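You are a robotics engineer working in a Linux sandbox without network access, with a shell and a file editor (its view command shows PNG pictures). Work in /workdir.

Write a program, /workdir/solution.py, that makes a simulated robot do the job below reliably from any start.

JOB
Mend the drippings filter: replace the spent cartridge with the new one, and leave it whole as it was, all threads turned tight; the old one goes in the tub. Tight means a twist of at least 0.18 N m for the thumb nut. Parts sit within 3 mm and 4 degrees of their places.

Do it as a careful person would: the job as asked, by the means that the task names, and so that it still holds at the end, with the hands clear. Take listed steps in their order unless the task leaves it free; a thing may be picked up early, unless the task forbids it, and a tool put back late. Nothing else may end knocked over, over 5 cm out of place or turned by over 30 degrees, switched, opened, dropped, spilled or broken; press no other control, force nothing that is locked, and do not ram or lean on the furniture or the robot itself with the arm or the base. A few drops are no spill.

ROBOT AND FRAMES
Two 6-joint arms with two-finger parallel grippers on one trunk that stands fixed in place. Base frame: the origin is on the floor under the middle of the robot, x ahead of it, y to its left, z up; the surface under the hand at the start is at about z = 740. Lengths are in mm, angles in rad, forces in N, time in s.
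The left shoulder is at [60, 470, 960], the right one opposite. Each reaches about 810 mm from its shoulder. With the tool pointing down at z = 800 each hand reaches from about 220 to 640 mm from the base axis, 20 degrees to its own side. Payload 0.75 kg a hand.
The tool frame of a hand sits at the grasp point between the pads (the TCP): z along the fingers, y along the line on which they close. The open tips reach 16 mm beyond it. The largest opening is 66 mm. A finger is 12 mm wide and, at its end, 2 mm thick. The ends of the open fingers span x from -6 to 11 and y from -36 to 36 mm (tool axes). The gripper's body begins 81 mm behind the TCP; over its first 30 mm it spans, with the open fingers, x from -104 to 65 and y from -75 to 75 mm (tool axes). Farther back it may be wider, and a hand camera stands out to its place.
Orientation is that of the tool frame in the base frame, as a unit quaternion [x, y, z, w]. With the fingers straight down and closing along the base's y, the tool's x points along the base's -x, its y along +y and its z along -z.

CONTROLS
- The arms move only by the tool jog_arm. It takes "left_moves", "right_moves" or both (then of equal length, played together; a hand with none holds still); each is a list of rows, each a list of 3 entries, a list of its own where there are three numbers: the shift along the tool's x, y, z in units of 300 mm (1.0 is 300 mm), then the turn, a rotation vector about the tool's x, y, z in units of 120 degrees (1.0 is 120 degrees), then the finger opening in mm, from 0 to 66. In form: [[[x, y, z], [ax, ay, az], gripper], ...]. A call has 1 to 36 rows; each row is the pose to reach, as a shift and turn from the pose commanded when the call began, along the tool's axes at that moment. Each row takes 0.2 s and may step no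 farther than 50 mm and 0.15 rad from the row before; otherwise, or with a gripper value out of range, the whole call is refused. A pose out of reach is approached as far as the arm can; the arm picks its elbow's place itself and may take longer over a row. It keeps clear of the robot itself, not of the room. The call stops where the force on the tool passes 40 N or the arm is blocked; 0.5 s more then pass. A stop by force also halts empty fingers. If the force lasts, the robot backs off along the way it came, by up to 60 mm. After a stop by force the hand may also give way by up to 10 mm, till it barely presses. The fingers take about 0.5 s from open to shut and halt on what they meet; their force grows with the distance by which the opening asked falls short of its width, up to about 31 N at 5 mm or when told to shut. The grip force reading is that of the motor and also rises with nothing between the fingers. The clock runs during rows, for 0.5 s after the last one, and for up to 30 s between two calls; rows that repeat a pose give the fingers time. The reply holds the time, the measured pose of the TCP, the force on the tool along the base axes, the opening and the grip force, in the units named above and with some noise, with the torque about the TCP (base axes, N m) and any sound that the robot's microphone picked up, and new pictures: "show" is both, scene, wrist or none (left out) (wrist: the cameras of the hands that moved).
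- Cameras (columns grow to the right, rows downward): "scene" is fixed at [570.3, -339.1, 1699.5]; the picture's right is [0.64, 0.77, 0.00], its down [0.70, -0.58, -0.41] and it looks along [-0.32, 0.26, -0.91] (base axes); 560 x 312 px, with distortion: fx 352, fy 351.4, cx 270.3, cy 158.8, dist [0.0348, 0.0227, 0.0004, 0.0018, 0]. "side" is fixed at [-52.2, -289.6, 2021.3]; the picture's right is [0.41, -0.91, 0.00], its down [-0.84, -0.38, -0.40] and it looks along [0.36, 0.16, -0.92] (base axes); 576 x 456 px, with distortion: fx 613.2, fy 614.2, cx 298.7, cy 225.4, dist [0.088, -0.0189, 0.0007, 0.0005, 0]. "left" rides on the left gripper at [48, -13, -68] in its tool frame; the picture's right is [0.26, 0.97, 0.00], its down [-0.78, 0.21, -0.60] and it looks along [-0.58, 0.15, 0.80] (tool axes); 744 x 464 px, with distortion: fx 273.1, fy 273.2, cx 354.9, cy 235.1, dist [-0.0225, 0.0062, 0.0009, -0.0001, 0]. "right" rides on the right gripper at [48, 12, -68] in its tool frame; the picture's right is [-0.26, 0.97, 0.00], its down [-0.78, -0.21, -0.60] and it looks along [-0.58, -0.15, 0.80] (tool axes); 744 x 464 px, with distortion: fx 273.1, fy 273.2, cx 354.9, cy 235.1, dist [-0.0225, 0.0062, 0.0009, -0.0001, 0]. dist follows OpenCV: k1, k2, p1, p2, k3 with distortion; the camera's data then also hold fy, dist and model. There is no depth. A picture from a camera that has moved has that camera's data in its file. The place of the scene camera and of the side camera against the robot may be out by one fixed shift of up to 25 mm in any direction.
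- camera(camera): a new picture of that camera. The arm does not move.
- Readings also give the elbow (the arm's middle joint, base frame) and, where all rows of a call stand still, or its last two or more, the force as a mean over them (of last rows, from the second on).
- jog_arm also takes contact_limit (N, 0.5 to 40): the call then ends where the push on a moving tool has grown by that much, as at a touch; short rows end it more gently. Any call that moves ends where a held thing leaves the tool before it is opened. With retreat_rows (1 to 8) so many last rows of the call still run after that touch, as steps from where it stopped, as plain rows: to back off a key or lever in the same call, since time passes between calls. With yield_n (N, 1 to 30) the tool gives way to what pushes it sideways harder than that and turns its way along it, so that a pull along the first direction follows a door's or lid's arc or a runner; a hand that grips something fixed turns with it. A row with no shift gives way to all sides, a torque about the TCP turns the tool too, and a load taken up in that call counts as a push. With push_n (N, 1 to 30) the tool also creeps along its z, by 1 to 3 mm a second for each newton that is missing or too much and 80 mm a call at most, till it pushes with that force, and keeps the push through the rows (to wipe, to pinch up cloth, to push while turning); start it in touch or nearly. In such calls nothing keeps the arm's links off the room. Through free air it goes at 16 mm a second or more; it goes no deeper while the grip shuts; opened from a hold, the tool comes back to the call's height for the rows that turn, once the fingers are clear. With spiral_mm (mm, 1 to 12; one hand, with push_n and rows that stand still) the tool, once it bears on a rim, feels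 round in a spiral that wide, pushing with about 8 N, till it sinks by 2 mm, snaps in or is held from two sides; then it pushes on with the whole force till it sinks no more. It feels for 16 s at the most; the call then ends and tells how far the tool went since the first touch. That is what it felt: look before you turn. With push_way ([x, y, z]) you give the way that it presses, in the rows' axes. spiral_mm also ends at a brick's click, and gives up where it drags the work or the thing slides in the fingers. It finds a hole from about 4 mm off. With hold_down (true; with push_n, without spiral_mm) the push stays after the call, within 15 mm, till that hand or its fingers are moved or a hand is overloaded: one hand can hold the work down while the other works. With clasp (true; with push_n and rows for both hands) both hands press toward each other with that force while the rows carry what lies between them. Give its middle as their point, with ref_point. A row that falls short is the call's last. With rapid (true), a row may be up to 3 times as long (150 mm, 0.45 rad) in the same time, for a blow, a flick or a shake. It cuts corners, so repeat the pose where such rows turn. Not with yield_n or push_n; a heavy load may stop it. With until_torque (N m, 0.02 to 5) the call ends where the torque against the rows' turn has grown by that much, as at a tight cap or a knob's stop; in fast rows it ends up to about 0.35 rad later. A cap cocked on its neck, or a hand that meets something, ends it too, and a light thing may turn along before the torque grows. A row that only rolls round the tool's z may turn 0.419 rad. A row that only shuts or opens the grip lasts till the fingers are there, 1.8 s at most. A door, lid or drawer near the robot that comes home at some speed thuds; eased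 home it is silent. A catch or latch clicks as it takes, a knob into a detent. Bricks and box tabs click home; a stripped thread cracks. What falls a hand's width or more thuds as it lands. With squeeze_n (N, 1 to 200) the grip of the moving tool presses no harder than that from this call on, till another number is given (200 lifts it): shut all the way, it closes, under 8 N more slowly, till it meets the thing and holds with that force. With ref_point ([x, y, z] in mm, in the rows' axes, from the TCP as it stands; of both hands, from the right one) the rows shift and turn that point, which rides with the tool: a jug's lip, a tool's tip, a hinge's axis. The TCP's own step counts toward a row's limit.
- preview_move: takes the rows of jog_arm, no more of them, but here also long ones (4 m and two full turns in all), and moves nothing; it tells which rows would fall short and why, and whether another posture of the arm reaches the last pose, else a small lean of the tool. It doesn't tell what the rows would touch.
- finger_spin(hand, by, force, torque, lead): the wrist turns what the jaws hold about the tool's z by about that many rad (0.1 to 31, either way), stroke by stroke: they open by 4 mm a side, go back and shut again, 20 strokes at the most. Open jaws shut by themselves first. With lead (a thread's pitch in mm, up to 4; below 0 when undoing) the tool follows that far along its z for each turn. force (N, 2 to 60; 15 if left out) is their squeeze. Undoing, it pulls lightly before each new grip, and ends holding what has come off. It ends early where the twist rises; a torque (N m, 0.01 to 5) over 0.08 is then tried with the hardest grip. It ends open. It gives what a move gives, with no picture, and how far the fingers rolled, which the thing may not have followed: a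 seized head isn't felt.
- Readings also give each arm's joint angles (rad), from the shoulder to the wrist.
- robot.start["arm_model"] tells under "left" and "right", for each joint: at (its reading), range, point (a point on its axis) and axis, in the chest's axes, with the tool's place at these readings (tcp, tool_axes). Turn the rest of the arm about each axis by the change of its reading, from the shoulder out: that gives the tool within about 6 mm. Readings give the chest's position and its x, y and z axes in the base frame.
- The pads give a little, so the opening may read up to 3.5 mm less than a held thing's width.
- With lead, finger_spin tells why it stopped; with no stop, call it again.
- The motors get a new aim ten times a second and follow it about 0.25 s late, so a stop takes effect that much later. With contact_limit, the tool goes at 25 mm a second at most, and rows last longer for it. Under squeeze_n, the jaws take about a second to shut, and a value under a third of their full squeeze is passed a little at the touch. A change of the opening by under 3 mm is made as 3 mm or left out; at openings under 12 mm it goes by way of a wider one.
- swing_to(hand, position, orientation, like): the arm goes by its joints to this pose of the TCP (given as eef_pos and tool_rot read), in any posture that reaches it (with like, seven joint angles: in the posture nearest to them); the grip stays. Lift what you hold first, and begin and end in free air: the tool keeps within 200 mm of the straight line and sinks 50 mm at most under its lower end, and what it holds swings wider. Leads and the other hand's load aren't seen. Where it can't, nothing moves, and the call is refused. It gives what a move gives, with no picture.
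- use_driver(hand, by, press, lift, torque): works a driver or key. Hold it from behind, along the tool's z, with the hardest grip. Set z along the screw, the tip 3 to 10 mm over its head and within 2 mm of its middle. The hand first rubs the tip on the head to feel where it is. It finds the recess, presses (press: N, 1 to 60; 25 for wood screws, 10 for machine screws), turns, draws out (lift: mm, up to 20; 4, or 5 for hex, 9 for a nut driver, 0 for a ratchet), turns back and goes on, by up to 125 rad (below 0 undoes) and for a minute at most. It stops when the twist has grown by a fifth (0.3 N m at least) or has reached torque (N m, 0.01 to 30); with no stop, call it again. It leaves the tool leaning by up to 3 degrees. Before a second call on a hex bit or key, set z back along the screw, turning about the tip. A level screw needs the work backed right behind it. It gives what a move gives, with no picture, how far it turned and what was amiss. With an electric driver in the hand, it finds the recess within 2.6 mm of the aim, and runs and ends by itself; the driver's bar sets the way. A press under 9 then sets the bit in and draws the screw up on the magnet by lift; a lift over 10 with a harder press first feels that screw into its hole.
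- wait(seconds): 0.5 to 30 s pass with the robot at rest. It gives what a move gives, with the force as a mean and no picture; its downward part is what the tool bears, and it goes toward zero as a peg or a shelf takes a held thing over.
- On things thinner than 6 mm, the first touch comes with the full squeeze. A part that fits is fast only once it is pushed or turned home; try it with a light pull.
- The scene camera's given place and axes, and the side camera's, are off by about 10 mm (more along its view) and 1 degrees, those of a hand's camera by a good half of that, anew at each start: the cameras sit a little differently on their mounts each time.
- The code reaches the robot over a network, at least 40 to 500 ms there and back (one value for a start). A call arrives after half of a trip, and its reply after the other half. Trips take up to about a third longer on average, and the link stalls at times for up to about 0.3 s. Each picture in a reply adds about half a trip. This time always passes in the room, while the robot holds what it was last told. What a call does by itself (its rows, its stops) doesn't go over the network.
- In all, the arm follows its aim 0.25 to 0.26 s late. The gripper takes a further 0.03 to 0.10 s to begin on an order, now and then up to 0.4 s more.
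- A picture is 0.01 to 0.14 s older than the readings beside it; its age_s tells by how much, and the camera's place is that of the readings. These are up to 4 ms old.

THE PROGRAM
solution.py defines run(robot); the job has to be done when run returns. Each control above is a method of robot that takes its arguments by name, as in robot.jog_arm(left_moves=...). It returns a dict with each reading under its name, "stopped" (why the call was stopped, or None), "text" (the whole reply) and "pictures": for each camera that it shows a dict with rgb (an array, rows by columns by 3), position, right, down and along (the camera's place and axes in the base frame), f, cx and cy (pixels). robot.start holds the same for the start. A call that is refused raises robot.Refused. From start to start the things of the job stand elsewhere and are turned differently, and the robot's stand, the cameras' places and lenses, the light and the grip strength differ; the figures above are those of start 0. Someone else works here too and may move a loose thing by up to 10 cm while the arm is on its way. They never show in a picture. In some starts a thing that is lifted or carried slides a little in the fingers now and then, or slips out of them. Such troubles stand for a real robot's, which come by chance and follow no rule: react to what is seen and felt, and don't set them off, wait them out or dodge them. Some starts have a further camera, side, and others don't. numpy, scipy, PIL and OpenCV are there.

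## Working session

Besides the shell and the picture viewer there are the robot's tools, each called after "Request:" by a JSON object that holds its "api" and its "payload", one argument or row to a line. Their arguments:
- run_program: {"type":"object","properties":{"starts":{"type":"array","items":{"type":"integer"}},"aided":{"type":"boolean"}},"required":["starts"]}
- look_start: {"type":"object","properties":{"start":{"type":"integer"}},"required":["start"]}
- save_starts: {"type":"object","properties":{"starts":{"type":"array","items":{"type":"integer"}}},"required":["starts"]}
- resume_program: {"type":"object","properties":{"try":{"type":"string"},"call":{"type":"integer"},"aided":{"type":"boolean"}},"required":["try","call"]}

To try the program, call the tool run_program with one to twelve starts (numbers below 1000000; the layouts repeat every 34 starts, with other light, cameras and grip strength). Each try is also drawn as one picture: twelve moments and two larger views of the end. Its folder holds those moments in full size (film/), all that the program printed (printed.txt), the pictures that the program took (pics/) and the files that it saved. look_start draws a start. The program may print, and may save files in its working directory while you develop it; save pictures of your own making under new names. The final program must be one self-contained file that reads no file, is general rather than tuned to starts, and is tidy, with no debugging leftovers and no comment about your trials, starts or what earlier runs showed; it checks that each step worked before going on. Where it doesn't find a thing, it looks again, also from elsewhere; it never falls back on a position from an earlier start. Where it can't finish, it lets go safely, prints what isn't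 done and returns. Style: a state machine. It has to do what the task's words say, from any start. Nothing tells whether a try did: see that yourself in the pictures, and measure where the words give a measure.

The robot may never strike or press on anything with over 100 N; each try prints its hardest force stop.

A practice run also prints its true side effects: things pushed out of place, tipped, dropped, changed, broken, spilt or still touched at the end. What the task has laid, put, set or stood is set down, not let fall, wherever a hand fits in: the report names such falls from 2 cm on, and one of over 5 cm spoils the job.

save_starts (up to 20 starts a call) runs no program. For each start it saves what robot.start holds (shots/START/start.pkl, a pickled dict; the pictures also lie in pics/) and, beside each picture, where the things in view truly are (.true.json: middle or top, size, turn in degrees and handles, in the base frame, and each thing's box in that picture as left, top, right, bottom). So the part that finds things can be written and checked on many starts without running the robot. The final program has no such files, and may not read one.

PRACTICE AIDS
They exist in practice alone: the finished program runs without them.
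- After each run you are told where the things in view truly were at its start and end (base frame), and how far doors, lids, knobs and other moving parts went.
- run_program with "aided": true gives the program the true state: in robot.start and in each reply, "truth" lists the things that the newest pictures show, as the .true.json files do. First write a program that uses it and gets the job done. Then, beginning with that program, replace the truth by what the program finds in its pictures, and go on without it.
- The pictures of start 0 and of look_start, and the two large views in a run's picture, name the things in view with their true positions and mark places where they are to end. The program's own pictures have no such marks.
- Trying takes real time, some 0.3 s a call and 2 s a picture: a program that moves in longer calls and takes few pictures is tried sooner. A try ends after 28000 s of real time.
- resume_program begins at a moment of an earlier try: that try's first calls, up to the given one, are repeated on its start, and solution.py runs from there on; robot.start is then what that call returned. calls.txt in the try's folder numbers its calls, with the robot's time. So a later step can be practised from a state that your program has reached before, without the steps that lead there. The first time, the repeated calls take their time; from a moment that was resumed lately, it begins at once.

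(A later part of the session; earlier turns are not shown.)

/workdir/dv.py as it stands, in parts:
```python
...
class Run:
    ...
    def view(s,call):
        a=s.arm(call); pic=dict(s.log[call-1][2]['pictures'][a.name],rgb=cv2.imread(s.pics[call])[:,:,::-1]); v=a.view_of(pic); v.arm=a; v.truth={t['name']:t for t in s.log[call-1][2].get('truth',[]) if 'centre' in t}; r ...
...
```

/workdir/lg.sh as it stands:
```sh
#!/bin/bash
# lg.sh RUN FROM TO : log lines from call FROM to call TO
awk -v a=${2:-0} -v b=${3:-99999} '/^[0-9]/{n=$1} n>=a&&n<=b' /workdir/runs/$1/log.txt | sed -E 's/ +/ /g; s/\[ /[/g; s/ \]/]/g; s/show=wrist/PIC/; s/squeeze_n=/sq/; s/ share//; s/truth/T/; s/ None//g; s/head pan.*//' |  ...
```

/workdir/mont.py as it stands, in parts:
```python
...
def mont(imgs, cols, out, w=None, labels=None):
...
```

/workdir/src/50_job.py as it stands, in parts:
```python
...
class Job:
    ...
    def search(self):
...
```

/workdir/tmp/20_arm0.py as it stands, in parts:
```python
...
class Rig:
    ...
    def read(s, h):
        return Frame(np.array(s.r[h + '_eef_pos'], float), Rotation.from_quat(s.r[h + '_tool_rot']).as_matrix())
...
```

```bash
cd /workdir && ./lg.sh 026_start6 414 440 140 | grep -v "T new\|T clamp"; echo; ./lg.sh 026_start8 195 212 220
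```

```text
414 l 1 PIC t 765.7 [437.1 74. 893.2] [-0.8 1.9] F [12 -3 15] Tz 0.03 roll -1.60 gap 16.5 
 T drippings crock [429.0, 66.0, 816.0] -50.0 0
 T thumb nut [429.0, 66.0, 887.0] -5.0 0
 fit see_filter 0.67/328 [424.9 62.9 828.3] [0.3 -0.3] moved [-1.2 1.5 0.] 
415 l 1 t 767.2 [437.5 74.3 893.3] [-0.7 2.] F [-6 7 -1] Tz -0.11 roll -1.61 gap 16.2 
416 l 2 sq200 t 769.5 [438.2 74.3 893.3] [-0.6 1.9] F [3 -3 1] Tz -0.02 roll -1.61 gap 38.1 
417 l 11 t 772.6 [430.3 66.5 905.6] [-0.6 0.8] F [0 -7 8] Tz -0.05 roll 2.61 gap 37.5 
418 l 1 t 773.7 [419.1 57.8 903.7] [-0.5 -0.3] F [11 -16 6] Tz -0.12 roll 2.64 gap 37.5 
419 l 1 t 774.8 [420. 57.7 903.4] [-0.3 -0.5] F [-10 1 8] Tz 0.03 roll 2.62 gap 37.2 
420 l 1 t 775.8 [420.4 58.2 903.2] [-0.3 -0.5] F [-12 4 9] Tz -0.08 roll 2.61 gap 37.2 
421 l 1 t 776.9 [420.9 58.4 903.2] [-0.2 -0.4] F [-10 4 8] Tz -0.07 roll 2.61 gap 37.2 
422 l 2 sq16 t 779.3 [419.9 57.7 900.5] [-0.5 -0.3] F [-12 4 7] Tz -0.05 roll 2.62 gap 0.0 
== SETBACK the fingers missed the thumb nut
== RECOVER thumb nut rise 0.4
423 l 1 t 780.4 [418.7 56.7 900.2] [-0.6 -0.4] F [-2 -2 2] Tz -0.11 roll 2.62 gap 0.0 
424 l 2 sq200 t 782.5 [408.8 48.3 904.] [-1.2 -1.] F [-6 -2 5] Tz -0.07 roll 2.62 gap 40.8 
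425 l 4 t 784.1 [423.7 61. 940.6] [-0.3 0.1] F [-1 1 -6] Tz -0.02 roll 2.62 gap 41.7 
== CHOOSE rise 0.4
== APPROACH thumb nut left 0 yaw -48 -48 FILTER [425. 63. 880.] rise 0.4
426 l 26 t 790.5 [432.6 64.7 938.] [-0.3 1.1] F [-10 10 -2] Tz 0.02 roll -0.01 gap 41.7 
427 l 1 PIC t 791.5 [432.8 64.6 938.1] [-0.3 1.] F [-9 10 -2] Tz -0.01 roll -0.01 gap 41.7 
 T drippings crock [426.0, 50.0, 816.0] -33.0 0
 T thumb nut [426.0, 50.0, 887.0] 12.0 0
 fit see_filter 0.72/324 [421.1 47.5 828.] [0.7 0.3] moved [-3.9 -15.4 -0.3] 
 fit see 0.70/90 [420.9 47.3 880.3] [1.2 -0.1] moved [-0.8 -0.5 -0.2] 
428 l 4 t 794.1 [427.4 48.3 913.9] [-0.9 0.6] F [-15 17 -3] Tz 0.0 roll 0.01 gap 41.7 
429 l 1 PIC t 795.1 [427.4 48.1 914.] [-0.8 0.6] F [-14 16 -3] Tz 0.04 roll 0.01 gap 41.7 
 fit see_filter 0.69/322 [421.2 47.7 828.1] [0.8 -0.1] moved [0.1 0.2 0.1] 
 fit see 0.61/123 [421.2 47.6 880.1] [1. -0.5] moved [-0.8 0. -0.2] 
== TIGHTEN thumb nut rise 0.0
430 l 2 sq200 t 796.9 [427.8 47.5 914.1] [-0.8 0.5] F [-16 18 -5] Tz -0.03 roll 0.01 gap 37.5 
431 l 7 t 799.1 [428. 46. 913.5] [-0.8 0.2] F [1 0 2] Tz -0.03 roll 2.59 gap 37.5 
432 l 3 t 800.5 [426.7 47.5 912.1] [1.4 -1.2] F [18 -18 7] Tz 0.01 roll 2.61 gap 37.2 
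433 l 1 t 801.7 [426.3 47.6 912.] [1.4 -1.2] F [-2 4 11] Tz 0.08 roll 2.61 gap 36.9 
434 l 1 t 802.7 [426.6 47.6 911.8] [0.9 -1.4] F [-7 8 9] Tz 0.13 roll 2.60 gap 36.9 
435 l 1 t 803.8 [426.8 47.6 911.9] [0.9 -1.4] F [-1 3 13] Tz 0.04 roll 2.60 gap 37.2 
436 l 2 sq16 t 806.6 [417.3 43.3 911.4] [-0. -1.] F [-1 -2 19] Tz -0.03 roll 2.60 gap 0.0 
== SETBACK the fingers missed the thumb nut
== RECOVER thumb nut rise 0.0
437 l 1 t 807.7 [417.2 43.4 911.6] [-0. -1.] F [4 -4 5] Tz 0.0 roll 2.60 gap 0.0 
438 l 2 sq200 t 809.6 [418.5 44.3 911.2] [0.2 -1.] F [9 -12 4] Tz -0.01 roll 2.60 gap 41.4 
439 l 4 t 811.2 [417.7 45.1 948.1] [-0. -0.7] F [-17 19 -6] Tz 0.01 roll 2.60 gap 41.4 
== CHOOSE rise 0.0
== APPROACH thumb nut left 0 yaw -49 -49 FILTER [422. 48. 880.] rise 0.0
440 l 26 t 817.6 [425.8 46. 937.3] [-0. -0.5] F [-17 18 -5] Tz 0.02 roll -0.02 gap 41.4 

195 r 1 PIC t 343.4 [361.5 -8. 922.5] [0.4 -0.5] F [-1 -2 -8] Tz 0.01 roll -0.00 gap 20.7 
 T clamp disc [359.0, -15.0, 907.0] -89.0 1
 fit see_held 0.62/185 [359.9 -11.1 902.4] [-0.1 0.9] moved [-0.7 0.1 0.7] 
== SET_DOWN clamp disc rise 6.2
196 r 24 t 349.3 [298.3 -342.9 785.2] [0.3 0.4] F [3 3 4] Tz 0.05 roll -0.36 gap 20.7 
197 r 1 PIC t 350.1 [298. -343. 785.] [0.2 0.4] F [3 2 4] Tz 0.03 roll -0.36 gap 20.7 
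 T clamp disc [288.0, -349.0, 770.0] -98.0 0
 fit see_held 0.68/185 [296. -345.5 764.9] [-0.3 0.3] moved [-0. -0.1 0.1] 
198 r 3 t 351.6 [297.6 -342.7 767.] [-0.2 0.6] F [0 1 4] Tz 0.05 roll -0.38 gap 20.7 
199 r 1 t 352.4 [298.3 -341.3 761.9] [-0.2 0.8] F [-7 -4 4] Tz -0.01 roll -0.39 gap 20.7 
200 r 1 t 353.2 [298.8 -341.5 760.2] [0.2 0.8] F [0 -1 26] Tz -0.1 roll -0.38 gap 20.7 
201 r 3 t 354.5 [298.6 -341.1 760.1] [0.2 0.8] F [-2 -1 4] Tz -0.05 roll -0.38 gap 20.7 stopped in row 3 (right hand): the force on the tool passed its limit at 40 N (the readings are from after the stop); the commanded 
== SETBACK stopped in row 3 (right hand): the force on the tool passed its limit at 40 N (the readings are from after the stop); the commanded pose is now the measured one
== RECOVER clamp disc rise 6.2
202 r 2 sq200 t 355.5 [298.7 -341. 760.2] [0.1 0.8] F [-2 -2 0] Tz -0.06 roll -0.38 gap 20.7 stops so far: 1, the hardest at 40 N
203 r 3 t 356.9 [297.9 -341.4 778.7] [-0.3 0.7] F [-4 -2 -8] Tz -0.04 roll -0.38 gap 20.7 stops so far: 1, the hardest at 40 N
== CHOOSE rise 6.2
== SET_DOWN clamp disc rise 6.2
204 r 3 t 358.2 [296.6 -342.4 783.7] [-0.2 0.6] F [5 2 2] Tz 0.02 roll -0.37 gap 20.7 stops so far: 1, the hardest at 40 N
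205 r 1 PIC t 359.0 [296.3 -342.6 783.6] [-0.3 0.6] F [4 2 1] Tz 0.02 roll -0.37 gap 20.7 stops so far: 1, the hardest at 40 N
 T clamp disc [286.0, -348.0, 769.0] -98.0 0
 fit see_held 0.68/185 [293.9 -345.1 763.9] [0.8 0.5] moved [-0.1 -0.1 0.3] 
206 r 3 t 360.5 [299.2 -342.4 769.2] [0.7 1.2] F [4 1 5] Tz -0.05 roll -0.39 gap 20.7 stops so far: 1, the hardest at 40 N
207 r 1 t 361.3 [297.8 -341. 764.7] [0.5 1.1] F [3 1 4] Tz 0.0 roll -0.38 gap 20.7 stops so far: 1, the hardest at 40 N
208 r 1 t 362.1 [298. -340.9 762.4] [0.6 1.1] F [-2 0 22] Tz -0.03 roll -0.38 gap 20.7 stops so far: 1, the hardest at 40 N
209 r 3 t 363.4 [298.5 -340.6 760.2] [0.9 1.3] F [-6 -3 32] Tz -0.09 roll -0.38 gap 20.7 stops so far: 1, the hardest at 40 N
== RELEASE clamp disc rise 6.2
210 r 1 t 364.1 [298.2 -340.3 760.1] [0.8 1.4] F [-1 1 0] Tz -0.07 roll -0.40 gap 20.7 stops so far: 1, the hardest at 40 N
211 r 2 sq200 t 365.3 [298.8 -340.8 760.2] [1. 1.2] F [5 1 -2] Tz -0.02 roll -0.38 gap 41.8 stops so far: 1, the hardest at 40 N
212 r 4 t 366.8 [299.3 -340. 802.6] [1.2 1.3] F [-2 -2 -9] Tz -0.04 roll -0.38 gap 41.8 stops so far: 1, the hardest at 40 N
```

```bash
cd /workdir && cat > t16.py <<'E'
import pickle,sys,glob,re
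import numpy as np
for run in sys.argv[1:]:
    lines=open('runs/'+run+'/log.txt').read().split('\n')
    cur=None;out=[]
    for l in lines:
        m=re.match(r'(\d+) [lr] (\d+)( show=wrist)?.* t \S+ \[(.*?)\] \[.*?\] F \[(.*?)\]',l)
        if m and cur:
            if m.group(3): out=[]
            else: out.append((float(m.group(4).split()[2]),int(m.group(5).split()[2])))
        elif l.startswith('== '):
            if cur and out: print(run[3:].replace('_start',':'),cur,' '.join('%.0f:%d'%(z-out[-1][0],f) for z,f in out))
            w=l.split(); cur=(w[1][:3]+' '+w[3][:4]) if w[1] in('SET_DOWN','MOUNT') else None; out=[]
E
python3 t16.py 026_start2 026_start4 026_start8 026_start10 026_start9
```

```text
:2 SET lid 8:3 4:4 0:11 0:22
:2 SET bask 8:2 2:4 0:8 0:16
:2 SET slee 8:2 2:2 1:20 0:25
:2 SET nut 9:4 4:3 0:9 0:13
:2 SET disc 9:2 4:2 0:4 0:9
:2 SET cart 9:4 4:4 0:8 0:19
:2 MOU cart 51:0 42:-1 31:4 20:5 8:4 0:8 0:12
:2 MOU disc 22:2 10:4 1:7 0:19
:2 MOU nut 7:7 0:17
:2 MOU slee 0:2 -0:6 -0:1 -0:-3 -0:-1 0:0
:2 MOU bask 20:2 8:4 -1:7 -1:17 -0:-6 0:-1
:2 MOU lid 2:1 0:21 0:-2 0:4 0:2 0:0
:4 SET lid 6:2 2:2 -0:13 0:12
:4 SET bask 7:3 1:3 0:8 0:17
:4 SET slee 5:2 0:6 0:15
:4 SET nut 10:5 5:6 2:16 0:32
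:4 SET disc 7:4 1:3 0:14 0:19
:4 SET cart 8:4 2:5 2:15 0:22
:4 MOU cart 54:0 43:5 31:5 21:4 10:4 0:8 0:16
:4 MOU disc 18:0 9:2 0:1 0:7
:4 MOU nut 2:-2 0:19
:4 MOU slee 1:0 -0:10 -0:1 -0:-5 0:-1 0:-1 0:-1 0:2
:4 SET slee 5:2 0:5 0:14
:4 MOU slee 3:1 0:17 0:4 0:1 0:-2 0:5
:4 MOU bask 22:-1 11:0 0:4 0:17
:4 MOU lid 4:3 0:18 0:2 0:-1 0:-1 0:3 0:7 0:3
:8 SET lid 7:2 0:4 0:9 0:12
:8 SET bask 5:2 0:4 0:15
:8 SET slee 5:2 0:5 0:15
:8 SET nut 9:5 3:6 0:14 0:31
:8 SET disc 7:4 2:4 0:26 0:4
:8 SET disc 9:5 4:4 2:22 0:32
:8 SET cart 8:3 3:3 0:8 0:16
:8 MOU cart 54:0 42:4 32:4 21:4 9:4 1:8 0:17
:8 MOU disc 21:2 9:1 3:0 0:15
:8 MOU nut 5:10 0:5
:8 MOU slee 2:1 -0:19 0:-6 0:-2
:8 MOU bask 20:2 7:0 0:0 -0:15 0:-5
:8 MOU lid 1:-3 0:7 0:-3
:10 SET lid 7:2 1:2 0:8 0:15
:10 SET bask 5:3 0:3 0:7
:10 SET slee 5:3 0:10 0:23
:10 SET nut 8:4 2:4 0:13 0:24
:10 SET disc 8:4 2:4 0:8 0:17
:10 SET cart 7:5 2:4 1:13 0:21
:10 SET cart 7:3 2:3 0:8 0:12
:10 MOU cart 56:2 45:-1 34:5 23:4 13:5 1:5 0:16
:10 MOU disc 20:3 8:4 0:10 0:19
:10 MOU nut 6:8 0:16
:10 MOU slee 1:0 -0:18 -0:-2 0:-4
:10 MOU bask 20:1 8:0 -0:14 -0:19 -0:0 -0:-1 -0:-1 0:-3
:10 MOU lid 4:3 -0:19 0:0
:9 SET lid 7:2 2:1 0:7 0:19
:9 SET bask 7:2 1:2 0:10 0:16
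:9 SET slee 6:2 0:4 0:20
:9 SET nut 7:4 2:4 0:11 0:22
:9 SET disc 8:4 3:3 0:11 0:18
:9 SET cart 3:3 0:5 0:11
:9 SET cart 4:4 0:6 0:11
:9 MOU cart 53:2 42:4 31:5 20:4 9:5 0:8 0:16
:9 MOU disc 23:9 11:3 1:5 0:18
:9 MOU nut 7:8 -0:17 0:20
:9 MOU slee 4:0 0:3 0:-2 0:1 0:1 0:0 0:-2 0:-2
:9 SET slee 6:2 0:4 0:21
:9 MOU slee 2:-2 -0:4 -0:-3 -0:-1 -0:-2 -0:-1 -0:-6 0:-4
:9 MOU bask 21:0 10:-1 -0:8 -0:18 0:-5 0:-1
:9 MOU lid 4:4 -0:5 0:1 -0:2 -0:0 0:1 0:1 0:0
```

```bash
cd /workdir && ./lg.sh 026_start4 478 494 150; echo; ./lg.sh 026_start9 595 611 150
```

```text
478 r 1 t 909.1 [340. -71.7 932.9] [-0.9 0.5] F [6 8 0] Tz 0.0 roll 0.00 gap 3.2 
479 r 1 t 910.2 [340.1 -72. 932.8] [-0.8 0.4] F [4 5 -7] Tz 0.06 roll 0.00 gap 3.2 
480 r 1 t 911.3 [342.3 -69.1 931.9] [-0.2 1.3] F [6 9 0] Tz -0.07 roll -0.07 gap 3.2 
481 r 1 PIC t 912.4 [342.2 -69.3 931.4] [-0.2 1.2] F [4 7 0] Tz -0.03 roll -0.08 gap 3.2 
 T hopper sleeve [299.0, -44.0, 883.0] -123.0 2
 fit see_held 0.59/235 [296.5 -42.7 829.] [-0.8 -0.9] moved [0. -0. 0.] 
 fit see_filter 0.70/132 [296.1 -43.5 827.3] [0.4 -0.6] moved [-0. -0.6 -0.4] 
482 r 1 t 914.2 [342. -69.8 924.5] [-0.6 0.6] F [-2 -2 0] Tz -0.03 roll -0.06 gap 3.2 
483 r 4 t 916.0 [344.5 -67.4 923.6] [-0.6 1.7] F [-8 -9 10] Tz -0.13 roll -0.12 gap 3.2 
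484 r 1 t 917.1 [344.8 -66.8 923.5] [-0.5 1.8] F [2 5 1] Tz -0.24 roll -0.15 gap 3.2 
485 r 1 t 918.2 [343.7 -67.5 923.6] [-0.8 1.6] F [0 0 -5] Tz -0.03 roll -0.13 gap 3.2 
486 r 1 t 919.4 [343.6 -67.4 923.7] [-0.6 1.5] F [4 4 -1] Tz -0.19 roll -0.13 gap 3.2 
487 r 1 t 920.5 [343.6 -67.3 923.7] [-0.5 1.5] F [5 6 -1] Tz -0.15 roll -0.14 gap 3.2 
488 r 1 t 921.6 [343.6 -67.1 923.8] [-0.5 1.5] F [3 4 -1] Tz -0.13 roll -0.14 gap 3.2 
489 r 1 t 922.8 [343.9 -67. 923.7] [-0.5 1.6] F [8 10 2] Tz -0.16 roll -0.15 gap 3.2 
== RELEASE hopper sleeve rise 0.6
490 r 1 t 923.9 [344.1 -66.8 923.7] [-0.4 1.6] F [8 11 2] Tz -0.17 roll -0.15 gap 3.2 
491 r 2 sq200 t 925.5 [343.5 -66.9 923.8] [-0.6 1.7] F [0 0 -3] Tz -0.02 roll -0.16 gap 32.2 
492 r 4 t 927.2 [342.9 -67.2 966.5] [-0.7 1.6] F [0 0 -6] Tz 0.05 roll -0.16 gap 32.2 
493 r 1 PIC t 928.3 [343. -67. 966.8] [-0.6 1.7] F [1 1 -6] Tz 0.01 roll -0.16 gap 32.2 
 T hopper sleeve [299.0, -44.0, 875.0] -121.0 0
 fit see_filter 0.77/388 [295.9 -43.2 828.9] [-0.2 0.3] moved [-0.2 0.3 1.6] 
 fit see 0.85/284 [295.5 -43.1 820.6] [0.1 0.3] moved [-0.4 0.2 -0.1] 
== SETBACK the hopper sleeve doesn't sit true
== CHOOSE rise 0.6
== APPROACH hopper sleeve right 0 yaw 61 6 TABLE [488. -424. 740.] rise 0.6
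494 r 3 t 930.6 [342. -65. 965.8] [-0.1 -0.3] F [-7 -12 -4] Tz 0.06 roll -0.11 gap 32.2 

595 l 1 t 952.6 [459.5 204.3 933.1] [-1.4 0.9] F [4 -3 -7] Tz -0.04 roll 0.44 gap 3.1 
596 l 1 t 953.5 [459.3 204.5 933.5] [-1.5 0.9] F [2 -2 -9] Tz -0.04 roll 0.44 gap 3.1 
597 l 1 t 954.4 [458.7 204.1 934.] [-1.7 0.7] F [3 -3 -7] Tz -0.01 roll 0.46 gap 3.1 
598 l 1 PIC t 955.2 [458.8 204.1 934.2] [-1.6 0.7] F [4 -3 -8] Tz -0.02 roll 0.46 gap 3.1 
 T hopper sleeve [453.0, 164.0, 887.0] -41.0 2
 fit see_held 0.70/214 [447.4 154.7 832.6] [1.1 -1.7] moved [-0. 0. 0.] 
 fit see_filter 0.74/121 [448. 154.2 827.9] [-0.7 -1.1] moved [0.1 0.3 -1.5] 
599 l 1 t 956.6 [464.6 203.1 925.4] [-0.9 0.6] F [-3 1 0] Tz 0.0 roll 0.34 gap 3.1 
600 l 4 t 958.1 [460.5 206.3 921.4] [0.9 -0.2] F [13 -6 3] Tz -0.08 roll 0.42 gap 3.1 
601 l 1 t 959.0 [460.2 205.8 921.4] [0.9 -0.3] F [4 -3 -2] Tz 0.1 roll 0.38 gap 3.1 
602 l 1 t 959.9 [460.2 205.8 921.4] [0.9 -0.3] F [8 -4 1] Tz 0.07 roll 0.38 gap 3.1 
603 l 1 t 960.8 [460.2 205.7 921.3] [0.9 -0.3] F [7 -4 1] Tz 0.1 roll 0.38 gap 3.1 
604 l 1 t 961.6 [460.3 205.7 921.3] [0.9 -0.4] F [8 -5 0] Tz 0.08 roll 0.37 gap 3.1 
605 l 1 t 962.5 [460.3 205.8 921.3] [0.9 -0.5] F [4 -4 -2] Tz 0.09 roll 0.37 gap 3.1 
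606 l 1 t 963.4 [460.3 205.8 921.3] [0.8 -0.5] F [5 -4 -2] Tz 0.07 roll 0.37 gap 3.1 
== RELEASE hopper sleeve rise -0.4
607 l 1 t 964.3 [460.5 206. 921.3] [0.8 -0.6] F [3 -2 -2] Tz 0.07 roll 0.36 gap 3.1 
608 l 2 sq200 t 965.5 [460.8 206.5 921.5] [0.9 -0.5] F [-4 2 -2] Tz 0.03 roll 0.36 gap 32.1 
609 l 4 t 967.0 [460.9 205.9 965.2] [1. -0.8] F [1 1 -6] Tz -0.03 roll 0.36 gap 32.1 
610 l 1 PIC t 967.9 [460.8 206. 965.7] [1. -0.8] F [0 0 -6] Tz 0.02 roll 0.36 gap 32.1 
 T hopper sleeve [452.0, 166.0, 875.0] -46.0 0
 fit see_filter 0.71/358 [447.2 154.7 827.8] [-0.1 -0.1] moved [-0.8 0.5 -0.1] 
 fit see 0.78/256 [446.9 155.4 819.8] [-0. -0.5] moved [-0.3 0.7 0.3] 
== SETBACK the hopper sleeve doesn't sit true
== CHOOSE rise -0.4
== APPROACH hopper sleeve left 0 yaw -9 -30 TABLE [360. 296. 739.] rise -0.4
611 l 3 t 969.8 [459.3 207. 965.1] [0.4 -0.1] F [2 -1 6] Tz -0.01 roll 0.42 gap 32.1 
```

```bash
cd /workdir && ./lg.sh 026_start1 268 300 170; cat runs/026_start1/printed.txt; grep -n "SETBACK" runs/025_start12/log.txt
```

```text
268 l 4 t 477.7 [486.2 81. 908.6] [12.1 -10.9] F [1 0 -6] Tz 0.01 roll 0.01 gap 65.9 
269 l 1 PIC t 478.6 [486.4 80.9 909.2] [12.1 -10.9] F [1 -1 -6] Tz -0.01 roll 0.01 gap 65.9 
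 T new cartridge [489.0, 88.0, 851.0] -104.0 0
 fit see_filter 0.68/255 [484.3 83.4 826.8] [0.5 -0.5] moved [0.3 -0.3 0.2] 
 fit see 0.58/224 [484.6 83.1 833.2] [0. -0.7] moved [0.3 -0.3 0.4] 
== CHOOSE rise 6.2
== APPROACH clamp disc left 0 yaw -21 -42 FILTER [485. 83. 867.] rise 6.2
270 l 16 t 483.3 [602.9 451.4 800.5] [-0.6 0.1] F [-2 0 3] Tz 0.05 roll -0.34 gap 42.0 
271 l 1 PIC t 484.2 [602.6 452. 798.9] [-0.7 0.1] F [-9 0 2] Tz 0.03 roll -0.34 gap 42.0 
 fit see 0.70/198 [601.4 456.1 740.7] [0.5 0.1] moved [0. 0.1 -0.2] 
272 l 3 t 486.4 [604.8 452.8 776.9] [-0.6 0.1] F [-15 1 3] Tz 0.0 roll -0.34 gap 42.0 
273 l 1 PIC t 487.3 [605. 452.8 776.9] [-0.6 0.1] F [-15 0 3] Tz 0.01 roll -0.34 gap 42.0 
 fit see 0.63/207 [601.4 456.1 740.7] [0.2 -0.] moved [-0. -0. -0.] 
== GRASP clamp disc rise 6.2
274 l 3 t 489.0 [605. 453.7 761.8] [-0.2 0.1] F [4 -1 2] Tz 0.01 roll -0.34 gap 42.0 
275 l 1 t 489.9 [604.4 454.2 760.8] [-0.3 0.4] F [-12 1 4] Tz 0.0 roll -0.34 gap 42.1 
276 l 2 sq200 t 491.3 [605.1 453.9 760.9] [-0.2 0.3] F [4 -1 6] Tz 0.02 roll -0.34 gap 20.9 
277 l 4 t 492.8 [604.8 454.5 784.8] [-0.5 0.6] F [0 1 -7] Tz 0.0 roll -0.34 gap 20.9 
278 l 1 PIC t 493.7 [604.9 454.5 785.4] [-0.5 0.6] F [2 1 -7] Tz -0.02 roll -0.34 gap 20.9 
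 T clamp disc [601.0, 463.0, 770.0] -130.0 0
 fit see_held 0.54/182 [601.8 456. 765.5] [0.5 -0.5] moved [0.7 -0.8 0.3] 
== MOUNT clamp disc rise 6.2
279 l 18 t 496.9 [559.8 303.4 847.4] [1.7 -0.7] F [4 -2 0] Tz 0.0 roll -0.20 gap 0.0 stopped in row 7 (left hand): the held thing left the tool; the commanded pose is now
== SETBACK stopped in row 7 (left hand): the held thing left the tool; the commanded pose is now the measured one
== RECOVER clamp disc rise 6.2
280 l 2 sq200 t 498.0 [559.7 303.4 847.3] [1.7 -0.7] F [3 -1 2] Tz 0.0 roll -0.20 gap 0.0 
281 l 1 t 498.9 [559.7 303.4 847.3] [1.7 -0.7] F [3 -2 0] Tz -0.03 roll -0.20 gap 0.0 
282 l 2 sq200 t 500.4 [559.7 303.5 847.2] [1.6 -0.7] F [3 -1 0] Tz -0.03 roll -0.20 gap 42.1 
283 l 4 t 501.9 [559. 303.9 887.5] [1.3 -0.6] F [1 0 -7] Tz -0.03 roll -0.20 gap 42.1 
== CHOOSE rise 6.2
== SEARCH clamp disc rise 6.2
284 l 6 t 503.9 [557.9 303.7 1013.1] [1. -0.5] F [-17 7 -6] Tz 0.0 roll -0.19 gap 42.1 
285 l 12 t 507.1 [418.2 303.5 1013.6] [-0. 0.] F [11 -5 3] Tz -0.03 roll 0.55 gap 65.9 
286 l 1 PIC t 508.0 [418. 303.5 1013.6] [0. -0.] F [11 -4 2] Tz -0.01 roll 0.55 gap 65.9 
 T clamp disc [577.0, 372.0, 757.0] -134.0 6
287 l 11 t 511.1 [465. 407.5 1012.2] [-0.1 -0.] F [-10 2 -4] Tz 0.05 roll -0.60 gap 65.9 
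288 l 1 PIC t 512.0 [465.2 407.5 1012.3] [-0. -0.] F [-11 0 -3] Tz 0.02 roll -0.60 gap 65.9 
 fit scan 0.00/0 [528. 24. 739.3] [0. 0.] moved [0. 0. 0.] BAD
 fit scan 0.51/35 [581. 368.5 739.5] [0.3 0.2] moved [1. 0.5 0.1] 
 fit scan 0.00/0 [516. 12. 739.3] [0. 0.] moved [0. 0. 0.] BAD
 fit scan 0.60/15 [530. 344.8 739.1] [-0. -0.1] moved [2. -7.2 -0.2] BAD
 fit scan 0.67/13 [526.1 323.7 740.] [0.1 -0.] moved [6.1 -4.3 0.7] BAD
 fit scan 0.65/37 [581.7 363.9 739.5] [0. -0.] moved [1.7 -0.1 0.1] 
 fit scan 0.00/0 [564. 308. 739.3] [0. 0.] moved [0. 0. 0.] BAD
 fit scan 0.00/0 [533.8 343.9 739.9] [0.3 -0.1] moved [5.8 -4.1 0.6] BAD
 fit scan 0.17/25 [591.4 300.9 741.6] [0. -0.] moved [7.4 -7.1 2.3] BAD
 fit scan 0.34/29 [293.1 115.2 737.5] [0.1 0.] moved [-2.9 7.2 -1.8] 
== CHOOSE rise 6.2
== SETBACK the clamp disc is out of reach
== GIVE_UP clamp disc rise 6.2
289 l 1 t 513.9 [465.4 407.2 1012.4] [-0. -0.] F [3 -1 0] Tz 0.02 roll -0.60 gap 65.9 
290 l 2 sq200 t 515.2 [465.4 407.1 1012.4] [0. 0.1] F [2 1 1] Tz 0.04 roll -0.60 gap 42.0 
291 l 4 t 516.7 [466.1 407.2 1055.3] [-0. -0.1] F [0 -1 -6] Tz 0.01 roll -0.61 gap 42.0 
292 l 14 t 520.3 [240.7 380.7 1088.9] [0.2 -0.1] F [7 -2 3] Tz 0.02 roll 0.19 gap 65.9 
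== cpu 41.3
setback at call 279 MOUNT stopped in row 7 (left hand): the held thing left the tool; the commanded pose is now the measured one
setback at call 288 CHOOSE the clamp disc is out of reach
Given up, as the clamp disc is out of reach. Not done: the clamp disc isn't on the filter; the thumb nut isn't on the filter; the hopper sleeve isn't on the filter; the strainer basket isn't on the filter; the filter lid isn't on the filter; the thumb nut isn't tight.
354:== SETBACK stopped in row 4 (left hand): the held thing left the tool; the commanded pose is now the measured one
541:== SETBACK stopped in row 4 (left hand): the held thing left the tool; the commanded pose is now the measured one
883:== SETBACK the filter lid isn't where it was
```

```bash
cd /workdir && cat > t17.py <<'E'
from dv import *
r=Run('026_start1')
ims=[r.view(c).rgb for c in (278,286,288)]
mont([np.ascontiguousarray(i) for i in ims],2,'/workdir/tmp/m.png',None,[278,286,288])
E
python3 t17.py; grep -A8 -B12 "^191 \|^293 " runs/025_start12/log.txt | head -0; sed -n '345,354p;532,541p' runs/025_start12/log.txt | sed -E 's/ +/ /g' | cut -c1-150; cat mont.py
```

```text
 fit see share 0.57/205 [399.1 113.8 868.3] [0.3 0. ] moved [-0.1 0.6 0.7] 
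186 l 3 t 396.8 [402.8 111.4 904.5] [-0. 0.] F [ 2 -2 5] Tz 0.01 roll 0.01 gap 41.8 
187 l 1 show=wrist t 398.0 [402.6 111.8 903.6] [-0.1 0.1] F [ 2 -3 4] Tz 0.02 roll 0.01 gap 41.8 
 fit see_filter share 0.67/310 [399.4 113.5 827.7] [ 0.2 -0.3] moved [0.2 0.1 0.2] 
 fit see share 0.64/220 [399.4 113.8 868.1] [-0.4 -0.1] moved [-0.2 0.5 0.4] 
== GRASP clamp disc rise 6.2
188 l 3 t 400.1 [401. 111.1 887.8] [ 0.4 -0.1] F [ 2 -1 5] Tz -0.02 roll 0.01 gap 41.8 
189 l 2 squeeze_n=200 t 401.9 [401.3 111.4 887.7] [0.6 0.1] F [1 0 8] Tz 0.01 roll 0.01 gap 20.9 
190 l 4 t 404.1 [400.7 110.9 922.4] [ 0.7 -0.2] F [ 5 -6 2] Tz 0.02 roll 0.01 gap 0.0 stopped in row 4 (left hand): the held thing left the tool; the 
== SETBACK stopped in row 4 (left hand): the held thing left the tool; the commanded pose is now the measured one
288 l 1 show=wrist t 605.2 [592.2 456.8 806.9] [-0.8 -0.5] F [-17 1 2] Tz -0.02 roll -0.01 gap 41.8 
 fit see share 0.73/197 [588.4 455.3 742.7] [0.8 0. ] moved [ 0.3 -0. 0.4] 
289 l 3 t 607.6 [591.8 454.5 779.4] [-0.6 -0.2] F [4 1 5] Tz 0.03 roll 0.00 gap 41.8 
290 l 1 show=wrist t 608.8 [591.6 454.5 778.9] [-0.6 -0.2] F [2 1 4] Tz -0.01 roll 0.00 gap 41.8 
 fit see share 0.66/216 [588.6 455.4 742.8] [0.1 0.2] moved [0.2 0.1 0.1] 
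== GRASP clamp disc rise 6.2
291 l 3 t 610.8 [591.7 454.7 761.9] [ 0. -0.2] F [3 0 4] Tz 0.05 roll 0.00 gap 41.8 
292 l 2 squeeze_n=200 t 612.5 [591.7 455.5 762. ] [ 0. -0.2] F [-1 -1 8] Tz -0.03 roll 0.00 gap 20.9 
293 l 4 t 615.0 [592.8 455.8 785.9] [-0. -0.1] F [ 6 -1 0] Tz -0.01 roll 0.00 gap 0.0 stopped in row 4 (left hand): the held thing left the tool; the 
== SETBACK stopped in row 4 (left hand): the held thing left the tool; the commanded pose is now the measured one
import sys, cv2, numpy as np
def mont(imgs, cols, out, w=None, labels=None):
    ims=[]
    for i,im in enumerate(imgs):
        if isinstance(im,str): im=cv2.imread(im)
        if w: im=cv2.resize(im,(w,int(im.shape[0]*w/im.shape[1])),interpolation=cv2.INTER_AREA if w<im.shape[1] else cv2.INTER_CUBIC)
        im=im.copy()
        if labels: cv2.putText(im,str(labels[i]),(4,16),0,0.55,(0,255,255),2)
        ims.append(im)
    H=max(i.shape[0] for i in ims); W=max(i.shape[1] for i in ims)
    rows=(len(ims)+cols-1)//cols
    M=np.zeros((rows*H,cols*W,3),np.uint8)
    for i,im in enumerate(ims):
        M[i//cols*H:i//cols*H+im.shape[0], i%cols*W:i%cols*W+im.shape[1]]=im
    cv2.imwrite(out,M)
if __name__=='__main__':
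    import os
    out,cols,w=sys.argv[1],int(sys.argv[2]),int(sys.argv[3])
    mont(sys.argv[4:],cols,out,w or None,[os.path.basename(f)[:-4] for f in sys.argv[4:]])
```

View /workdir/tmp/m.png

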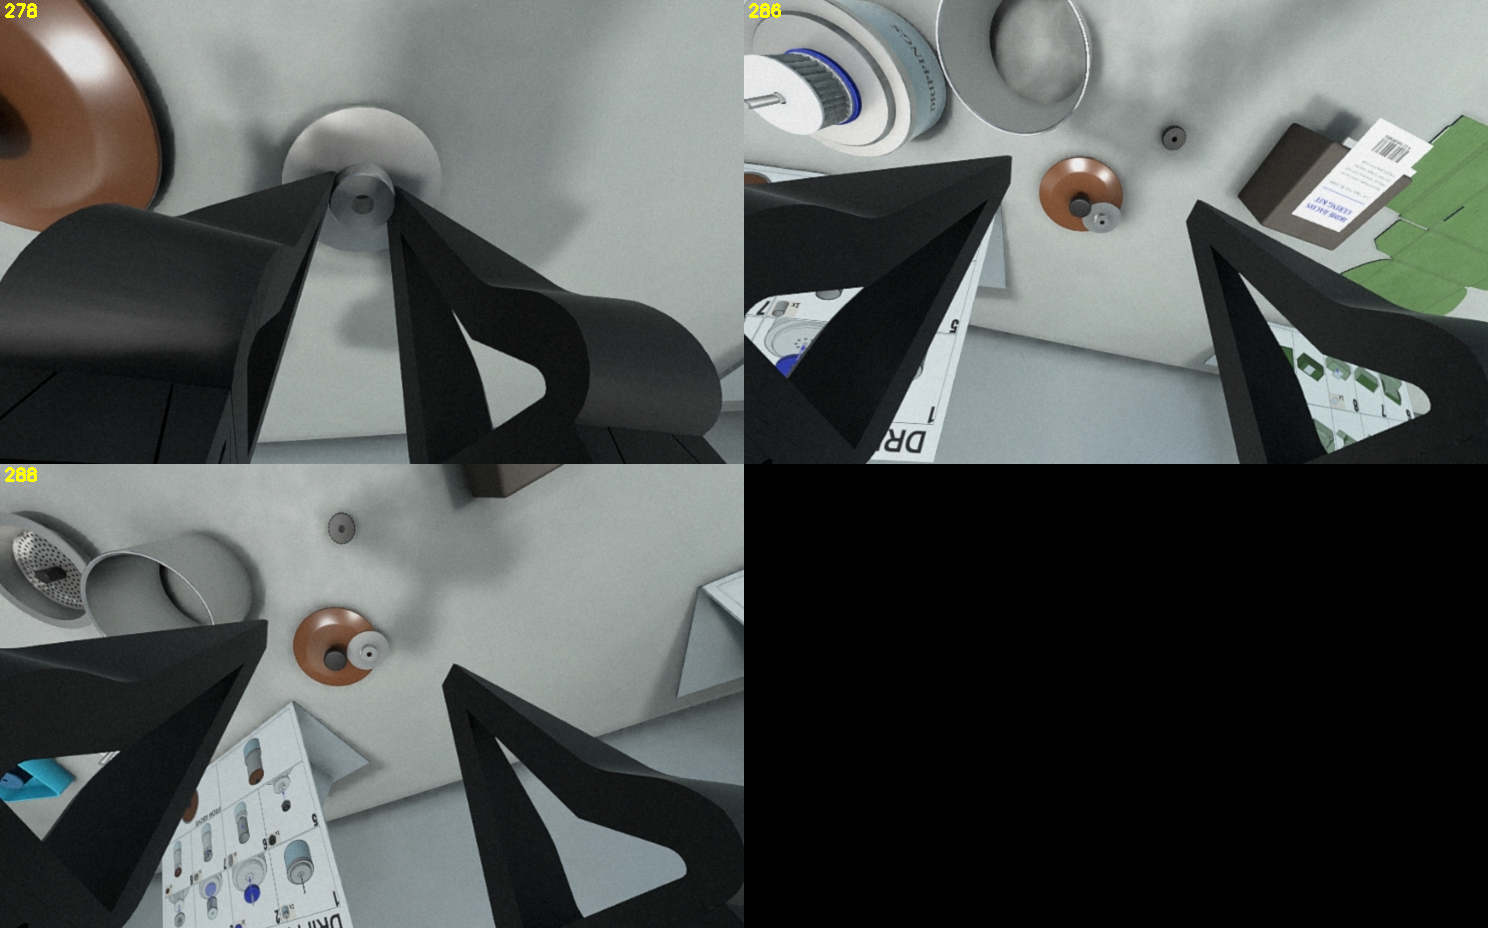

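```bash
cd /workdir && cat > t18.py <<'E'
import sys,glob,re
import numpy as np
for run in sys.argv[1:]:
    cur='';n=0
    for l in open(run+'/log.txt'):
        m=re.match(r'(\d+) ',l)
        if m: n=int(m.group(1))
        if l.startswith('== ') and l.split()[1].isupper(): cur=' '.join(l.split()[1:4])
        m=re.search(r'fit see_held share (\S+) \[.*?\] (\[.*?\]) moved \[(.*?)\] ?(BAD)?',l)
        if m:
            v=np.array(m.group(3).split(),float)
            if np.linalg.norm(v)>2.2 or m.group(4): print(run[5:],n,cur,m.group(1),m.group(2),v,m.group(4) or '')
E
python3 t18.py runs/02[3-6]_*
```

```text
023_start12 76 GRASP hopper sleeve 0.77/164 [1.3 0. ] [-1.2  1.6 -1.2] 
024_start12 76 GRASP hopper sleeve 0.82/216 [ 0.2 -1.7] [ 0.7  1.7 -1.3] 
025_start12 336 MOUNT thumb nut 0.72/88 [ 0.4 -0.7] [-0.2  0.2 -2.4] 
025_start5 44 SET_DOWN filter lid 0.78/175 [-0.   0.2] [ 0. -0. -4.] 
025_start5 481 GRASP filter lid 0.80/171 [-0.6 -0.1] [-0.2 -0.2 -5.9] 
026_start1 77 GRASP hopper sleeve 0.73/230 [ 0.6 -0.9] [-0.6  2.2 -1.4] 
026_start1 246 GRASP new cartridge 0.63/232 [ 0.6 -0.6] [-0.3  0.7 -6.2] 
026_start2 528 GRASP hopper sleeve 0.74/219 [-0.1 -0.7] [ 0.   2.4 -0.7] 
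026_start3 43 SET_DOWN filter lid 0.77/142 [ 0.5 -0.6] [-0.2  0.1 -2.4] 
026_start3 246 GRASP new cartridge 0.64/225 [1.  0.2] [-2.   0.7  1.3] 
026_start3 559 GRASP hopper sleeve 0.84/158 [ 0.5 -0.4] [-0.   2.4 -0. ] 
026_start4 80 SET_DOWN hopper sleeve 0.77/236 [0.1 0.3] [ 0.2 -0.3 -3.1] 
026_start4 224 SET_DOWN spent cartridge 0.42/244 [0.5 2.4] [ 0.2 -0.8 -6.4] 
026_start8 42 SET_DOWN filter lid 0.75/154 [ 0.1 -0.1] [ 0.1  0.  -4.8] 
026_start8 79 SET_DOWN hopper sleeve 0.66/278 [-0.   0.3] [-0.6 -0.2 -6.6] 
026_start8 273 MOUNT clamp disc 0.58/183 [ 0.6 -0.1] [-0.   0.1 -5.3] 
```

```bash
cd /workdir && cat tplan.py; ls shots | tr '\n' ' '; ls tmp
```

```text
exec(''.join(open(f).read() for f in('src/10_vision.py','src/20_arm.py','src/30_parts.py','src/40_world.py')))
import pickle,glob,json,sys,time
np.set_printoptions(suppress=True,precision=0)
def truth(s):
    T={}
    for f in glob.glob(f'shots/{s%34}/pics/*.true.json'):
        for t in json.load(open(f))['things']:
            if 'centre' in t: T[t['name']]=t
    return T
LEAF={0:(560,0,14),2:(503,-70,3),4:(620,50,10),6:(607,140,-19),10:(654,-114,15),14:(500,95,-18),17:(573,-62,-5),22:(673,148,4),26:(584,-14,1),29:(596,92,18),30:(683,144,-4),32:(627,-38,21),18:(550,51,-8),25:(555,-41,-9),27:(566,-83,0)}
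TUB={1:(467,-313),6:(525,-317),21:(480,-280)}
STEPS=[(p,Where.TABLE) for p in(LID,BASKET,SLEEVE,NUT,DISC)]+[(SPENT,Where.TUB)]+[(p,Where.FILTER) for p in(NEW,DISC,NUT,SLEEVE,BASKET,LID)]
class FA(Arm):
    tool=None; gap=50
for s in map(int,sys.argv[1:]) if len(sys.argv)>1 else range(34):
    T=truth(s); st=pickle.load(open(f'shots/{s}/start.pkl','rb')); l=type('L',(),{})(); l.state=st; arms=[FA(l,h) for h in('left','right')]
    w=World(); f=np.array(T['filter lid']['centre'][:2]); w.filter=Axis(np.r_[f,828.],UP); c=np.array(T['new cartridge']['centre'][:2]); w.places[NEW]=Axis(np.r_[c,740.],UP); w.where[NEW]=Where.TABLE
    w.tub=np.r_[T['tub']['centre'][:2] if 'tub' in T else TUB[s],744.]; x,y,yaw=LEAF.get(s,(max(f[0]+130,c[0]+75,520),0,0)); w.leaflet=Frame(np.array([x,y,740.]),turn(UP*math.radians(yaw)))
    g=level_grid(740); w.bare=((g[...,0]>235)&(g[...,1]<520)).astype(np.uint8); busy=None; out=[]; t=time.time(); worst=[999,0,9,0]
    for a in arms: a.tool=a.rest
    def trav(a,goal,load,tag):
        path=w.route(a,goal,load); fr=[]
        for p in path: fr+=between(fr[-1] if fr else a.tool,p,10,3)
        hull=np.vstack([hand_points(a.gap),load]); q=a.joints_for(a.tool,a.q)
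        for p in fr:
            q=a.joints_for(p,q); r=w.room(p.p+hull@p.R.T).min()
            if r<worst[0]: worst[0]=r; worst[3]=tag
            worst[1]=max(worst[1],a.chain.stretch(p)); worst[2]=min(worst[2],q[4])
        a.tool=goal
    for part,to in STEPS:
        for k in range(3):
            m=w.plan(part,arms,to,busy)
            if not m: out.append(part.name+' FAIL'); break
            a=m.arm
            if busy and busy is not a: trav(busy,busy.rest,np.zeros((0,3)),'rest')
            busy=a; src=w.where[part]; G=part.grasp(w.place(part).p,pointing(m.pick_yaw,m.lean),a.side); a.gap=part.opening; trav(a,a.eased(G.shifted(HOVER*UP)),np.zeros((0,3)),'to '+part.name)
            held=G.inverse()@w.place(part); lift=w.top(part)-part.seat+10 if src is Where.FILTER else 30; w.where[part]=Where.HAND; a.tool=a.eased(G.shifted(lift*UP)); a.gap=part.width
            P=part.grasp(m.foot,pointing(m.put_yaw,m.lean),a.side); up=w.top()-part.seat+15 if m.to is Where.FILTER else 55 if m.to is Where.TUB else 25
            trav(a,a.eased(P.shifted(up*UP)),foot_points(part,held),'with '+part.name); w.where[part]=m.to; w.places[part]=Axis(m.foot,UP); a.tool=a.eased(P.shifted(HOVER*UP))
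            out.append('%s:%s%d%s'%(part.name.split()[0][:3] if part in(NEW,SPENT) else part.name.split()[1][:3],a.name[0].upper(),m.lean,'(%d,%d)'%tuple(m.foot[:2]) if m.to is Where.TABLE else ''))
            if m.to is to: break
    print(s,*out,'| room %.0f %s str %.0f pitch %.2f %.0fs'%(worst[0],worst[3],worst[1],worst[2],time.time()-t))
0 1 10 11 12 13 14 15 16 17 18 19 2 20 21 22 23 24 25 26 27 28 29 3 30 31 32 33 4 5 6 7 8 9 20_arm0.py
20_arm_old.py
30_devlink_old.py
D.pkl
R.pkl
V.pkl
a.png
b.png
c.png
e1.py
e2.py
e3.py
e4.py
m.png
sight.pkl
src_ctx4
t.py
t10.py
t11.py
t2.py
t3.py
t4.py
t5.py
t6.py
t7.py
t8.py
t9.py
```

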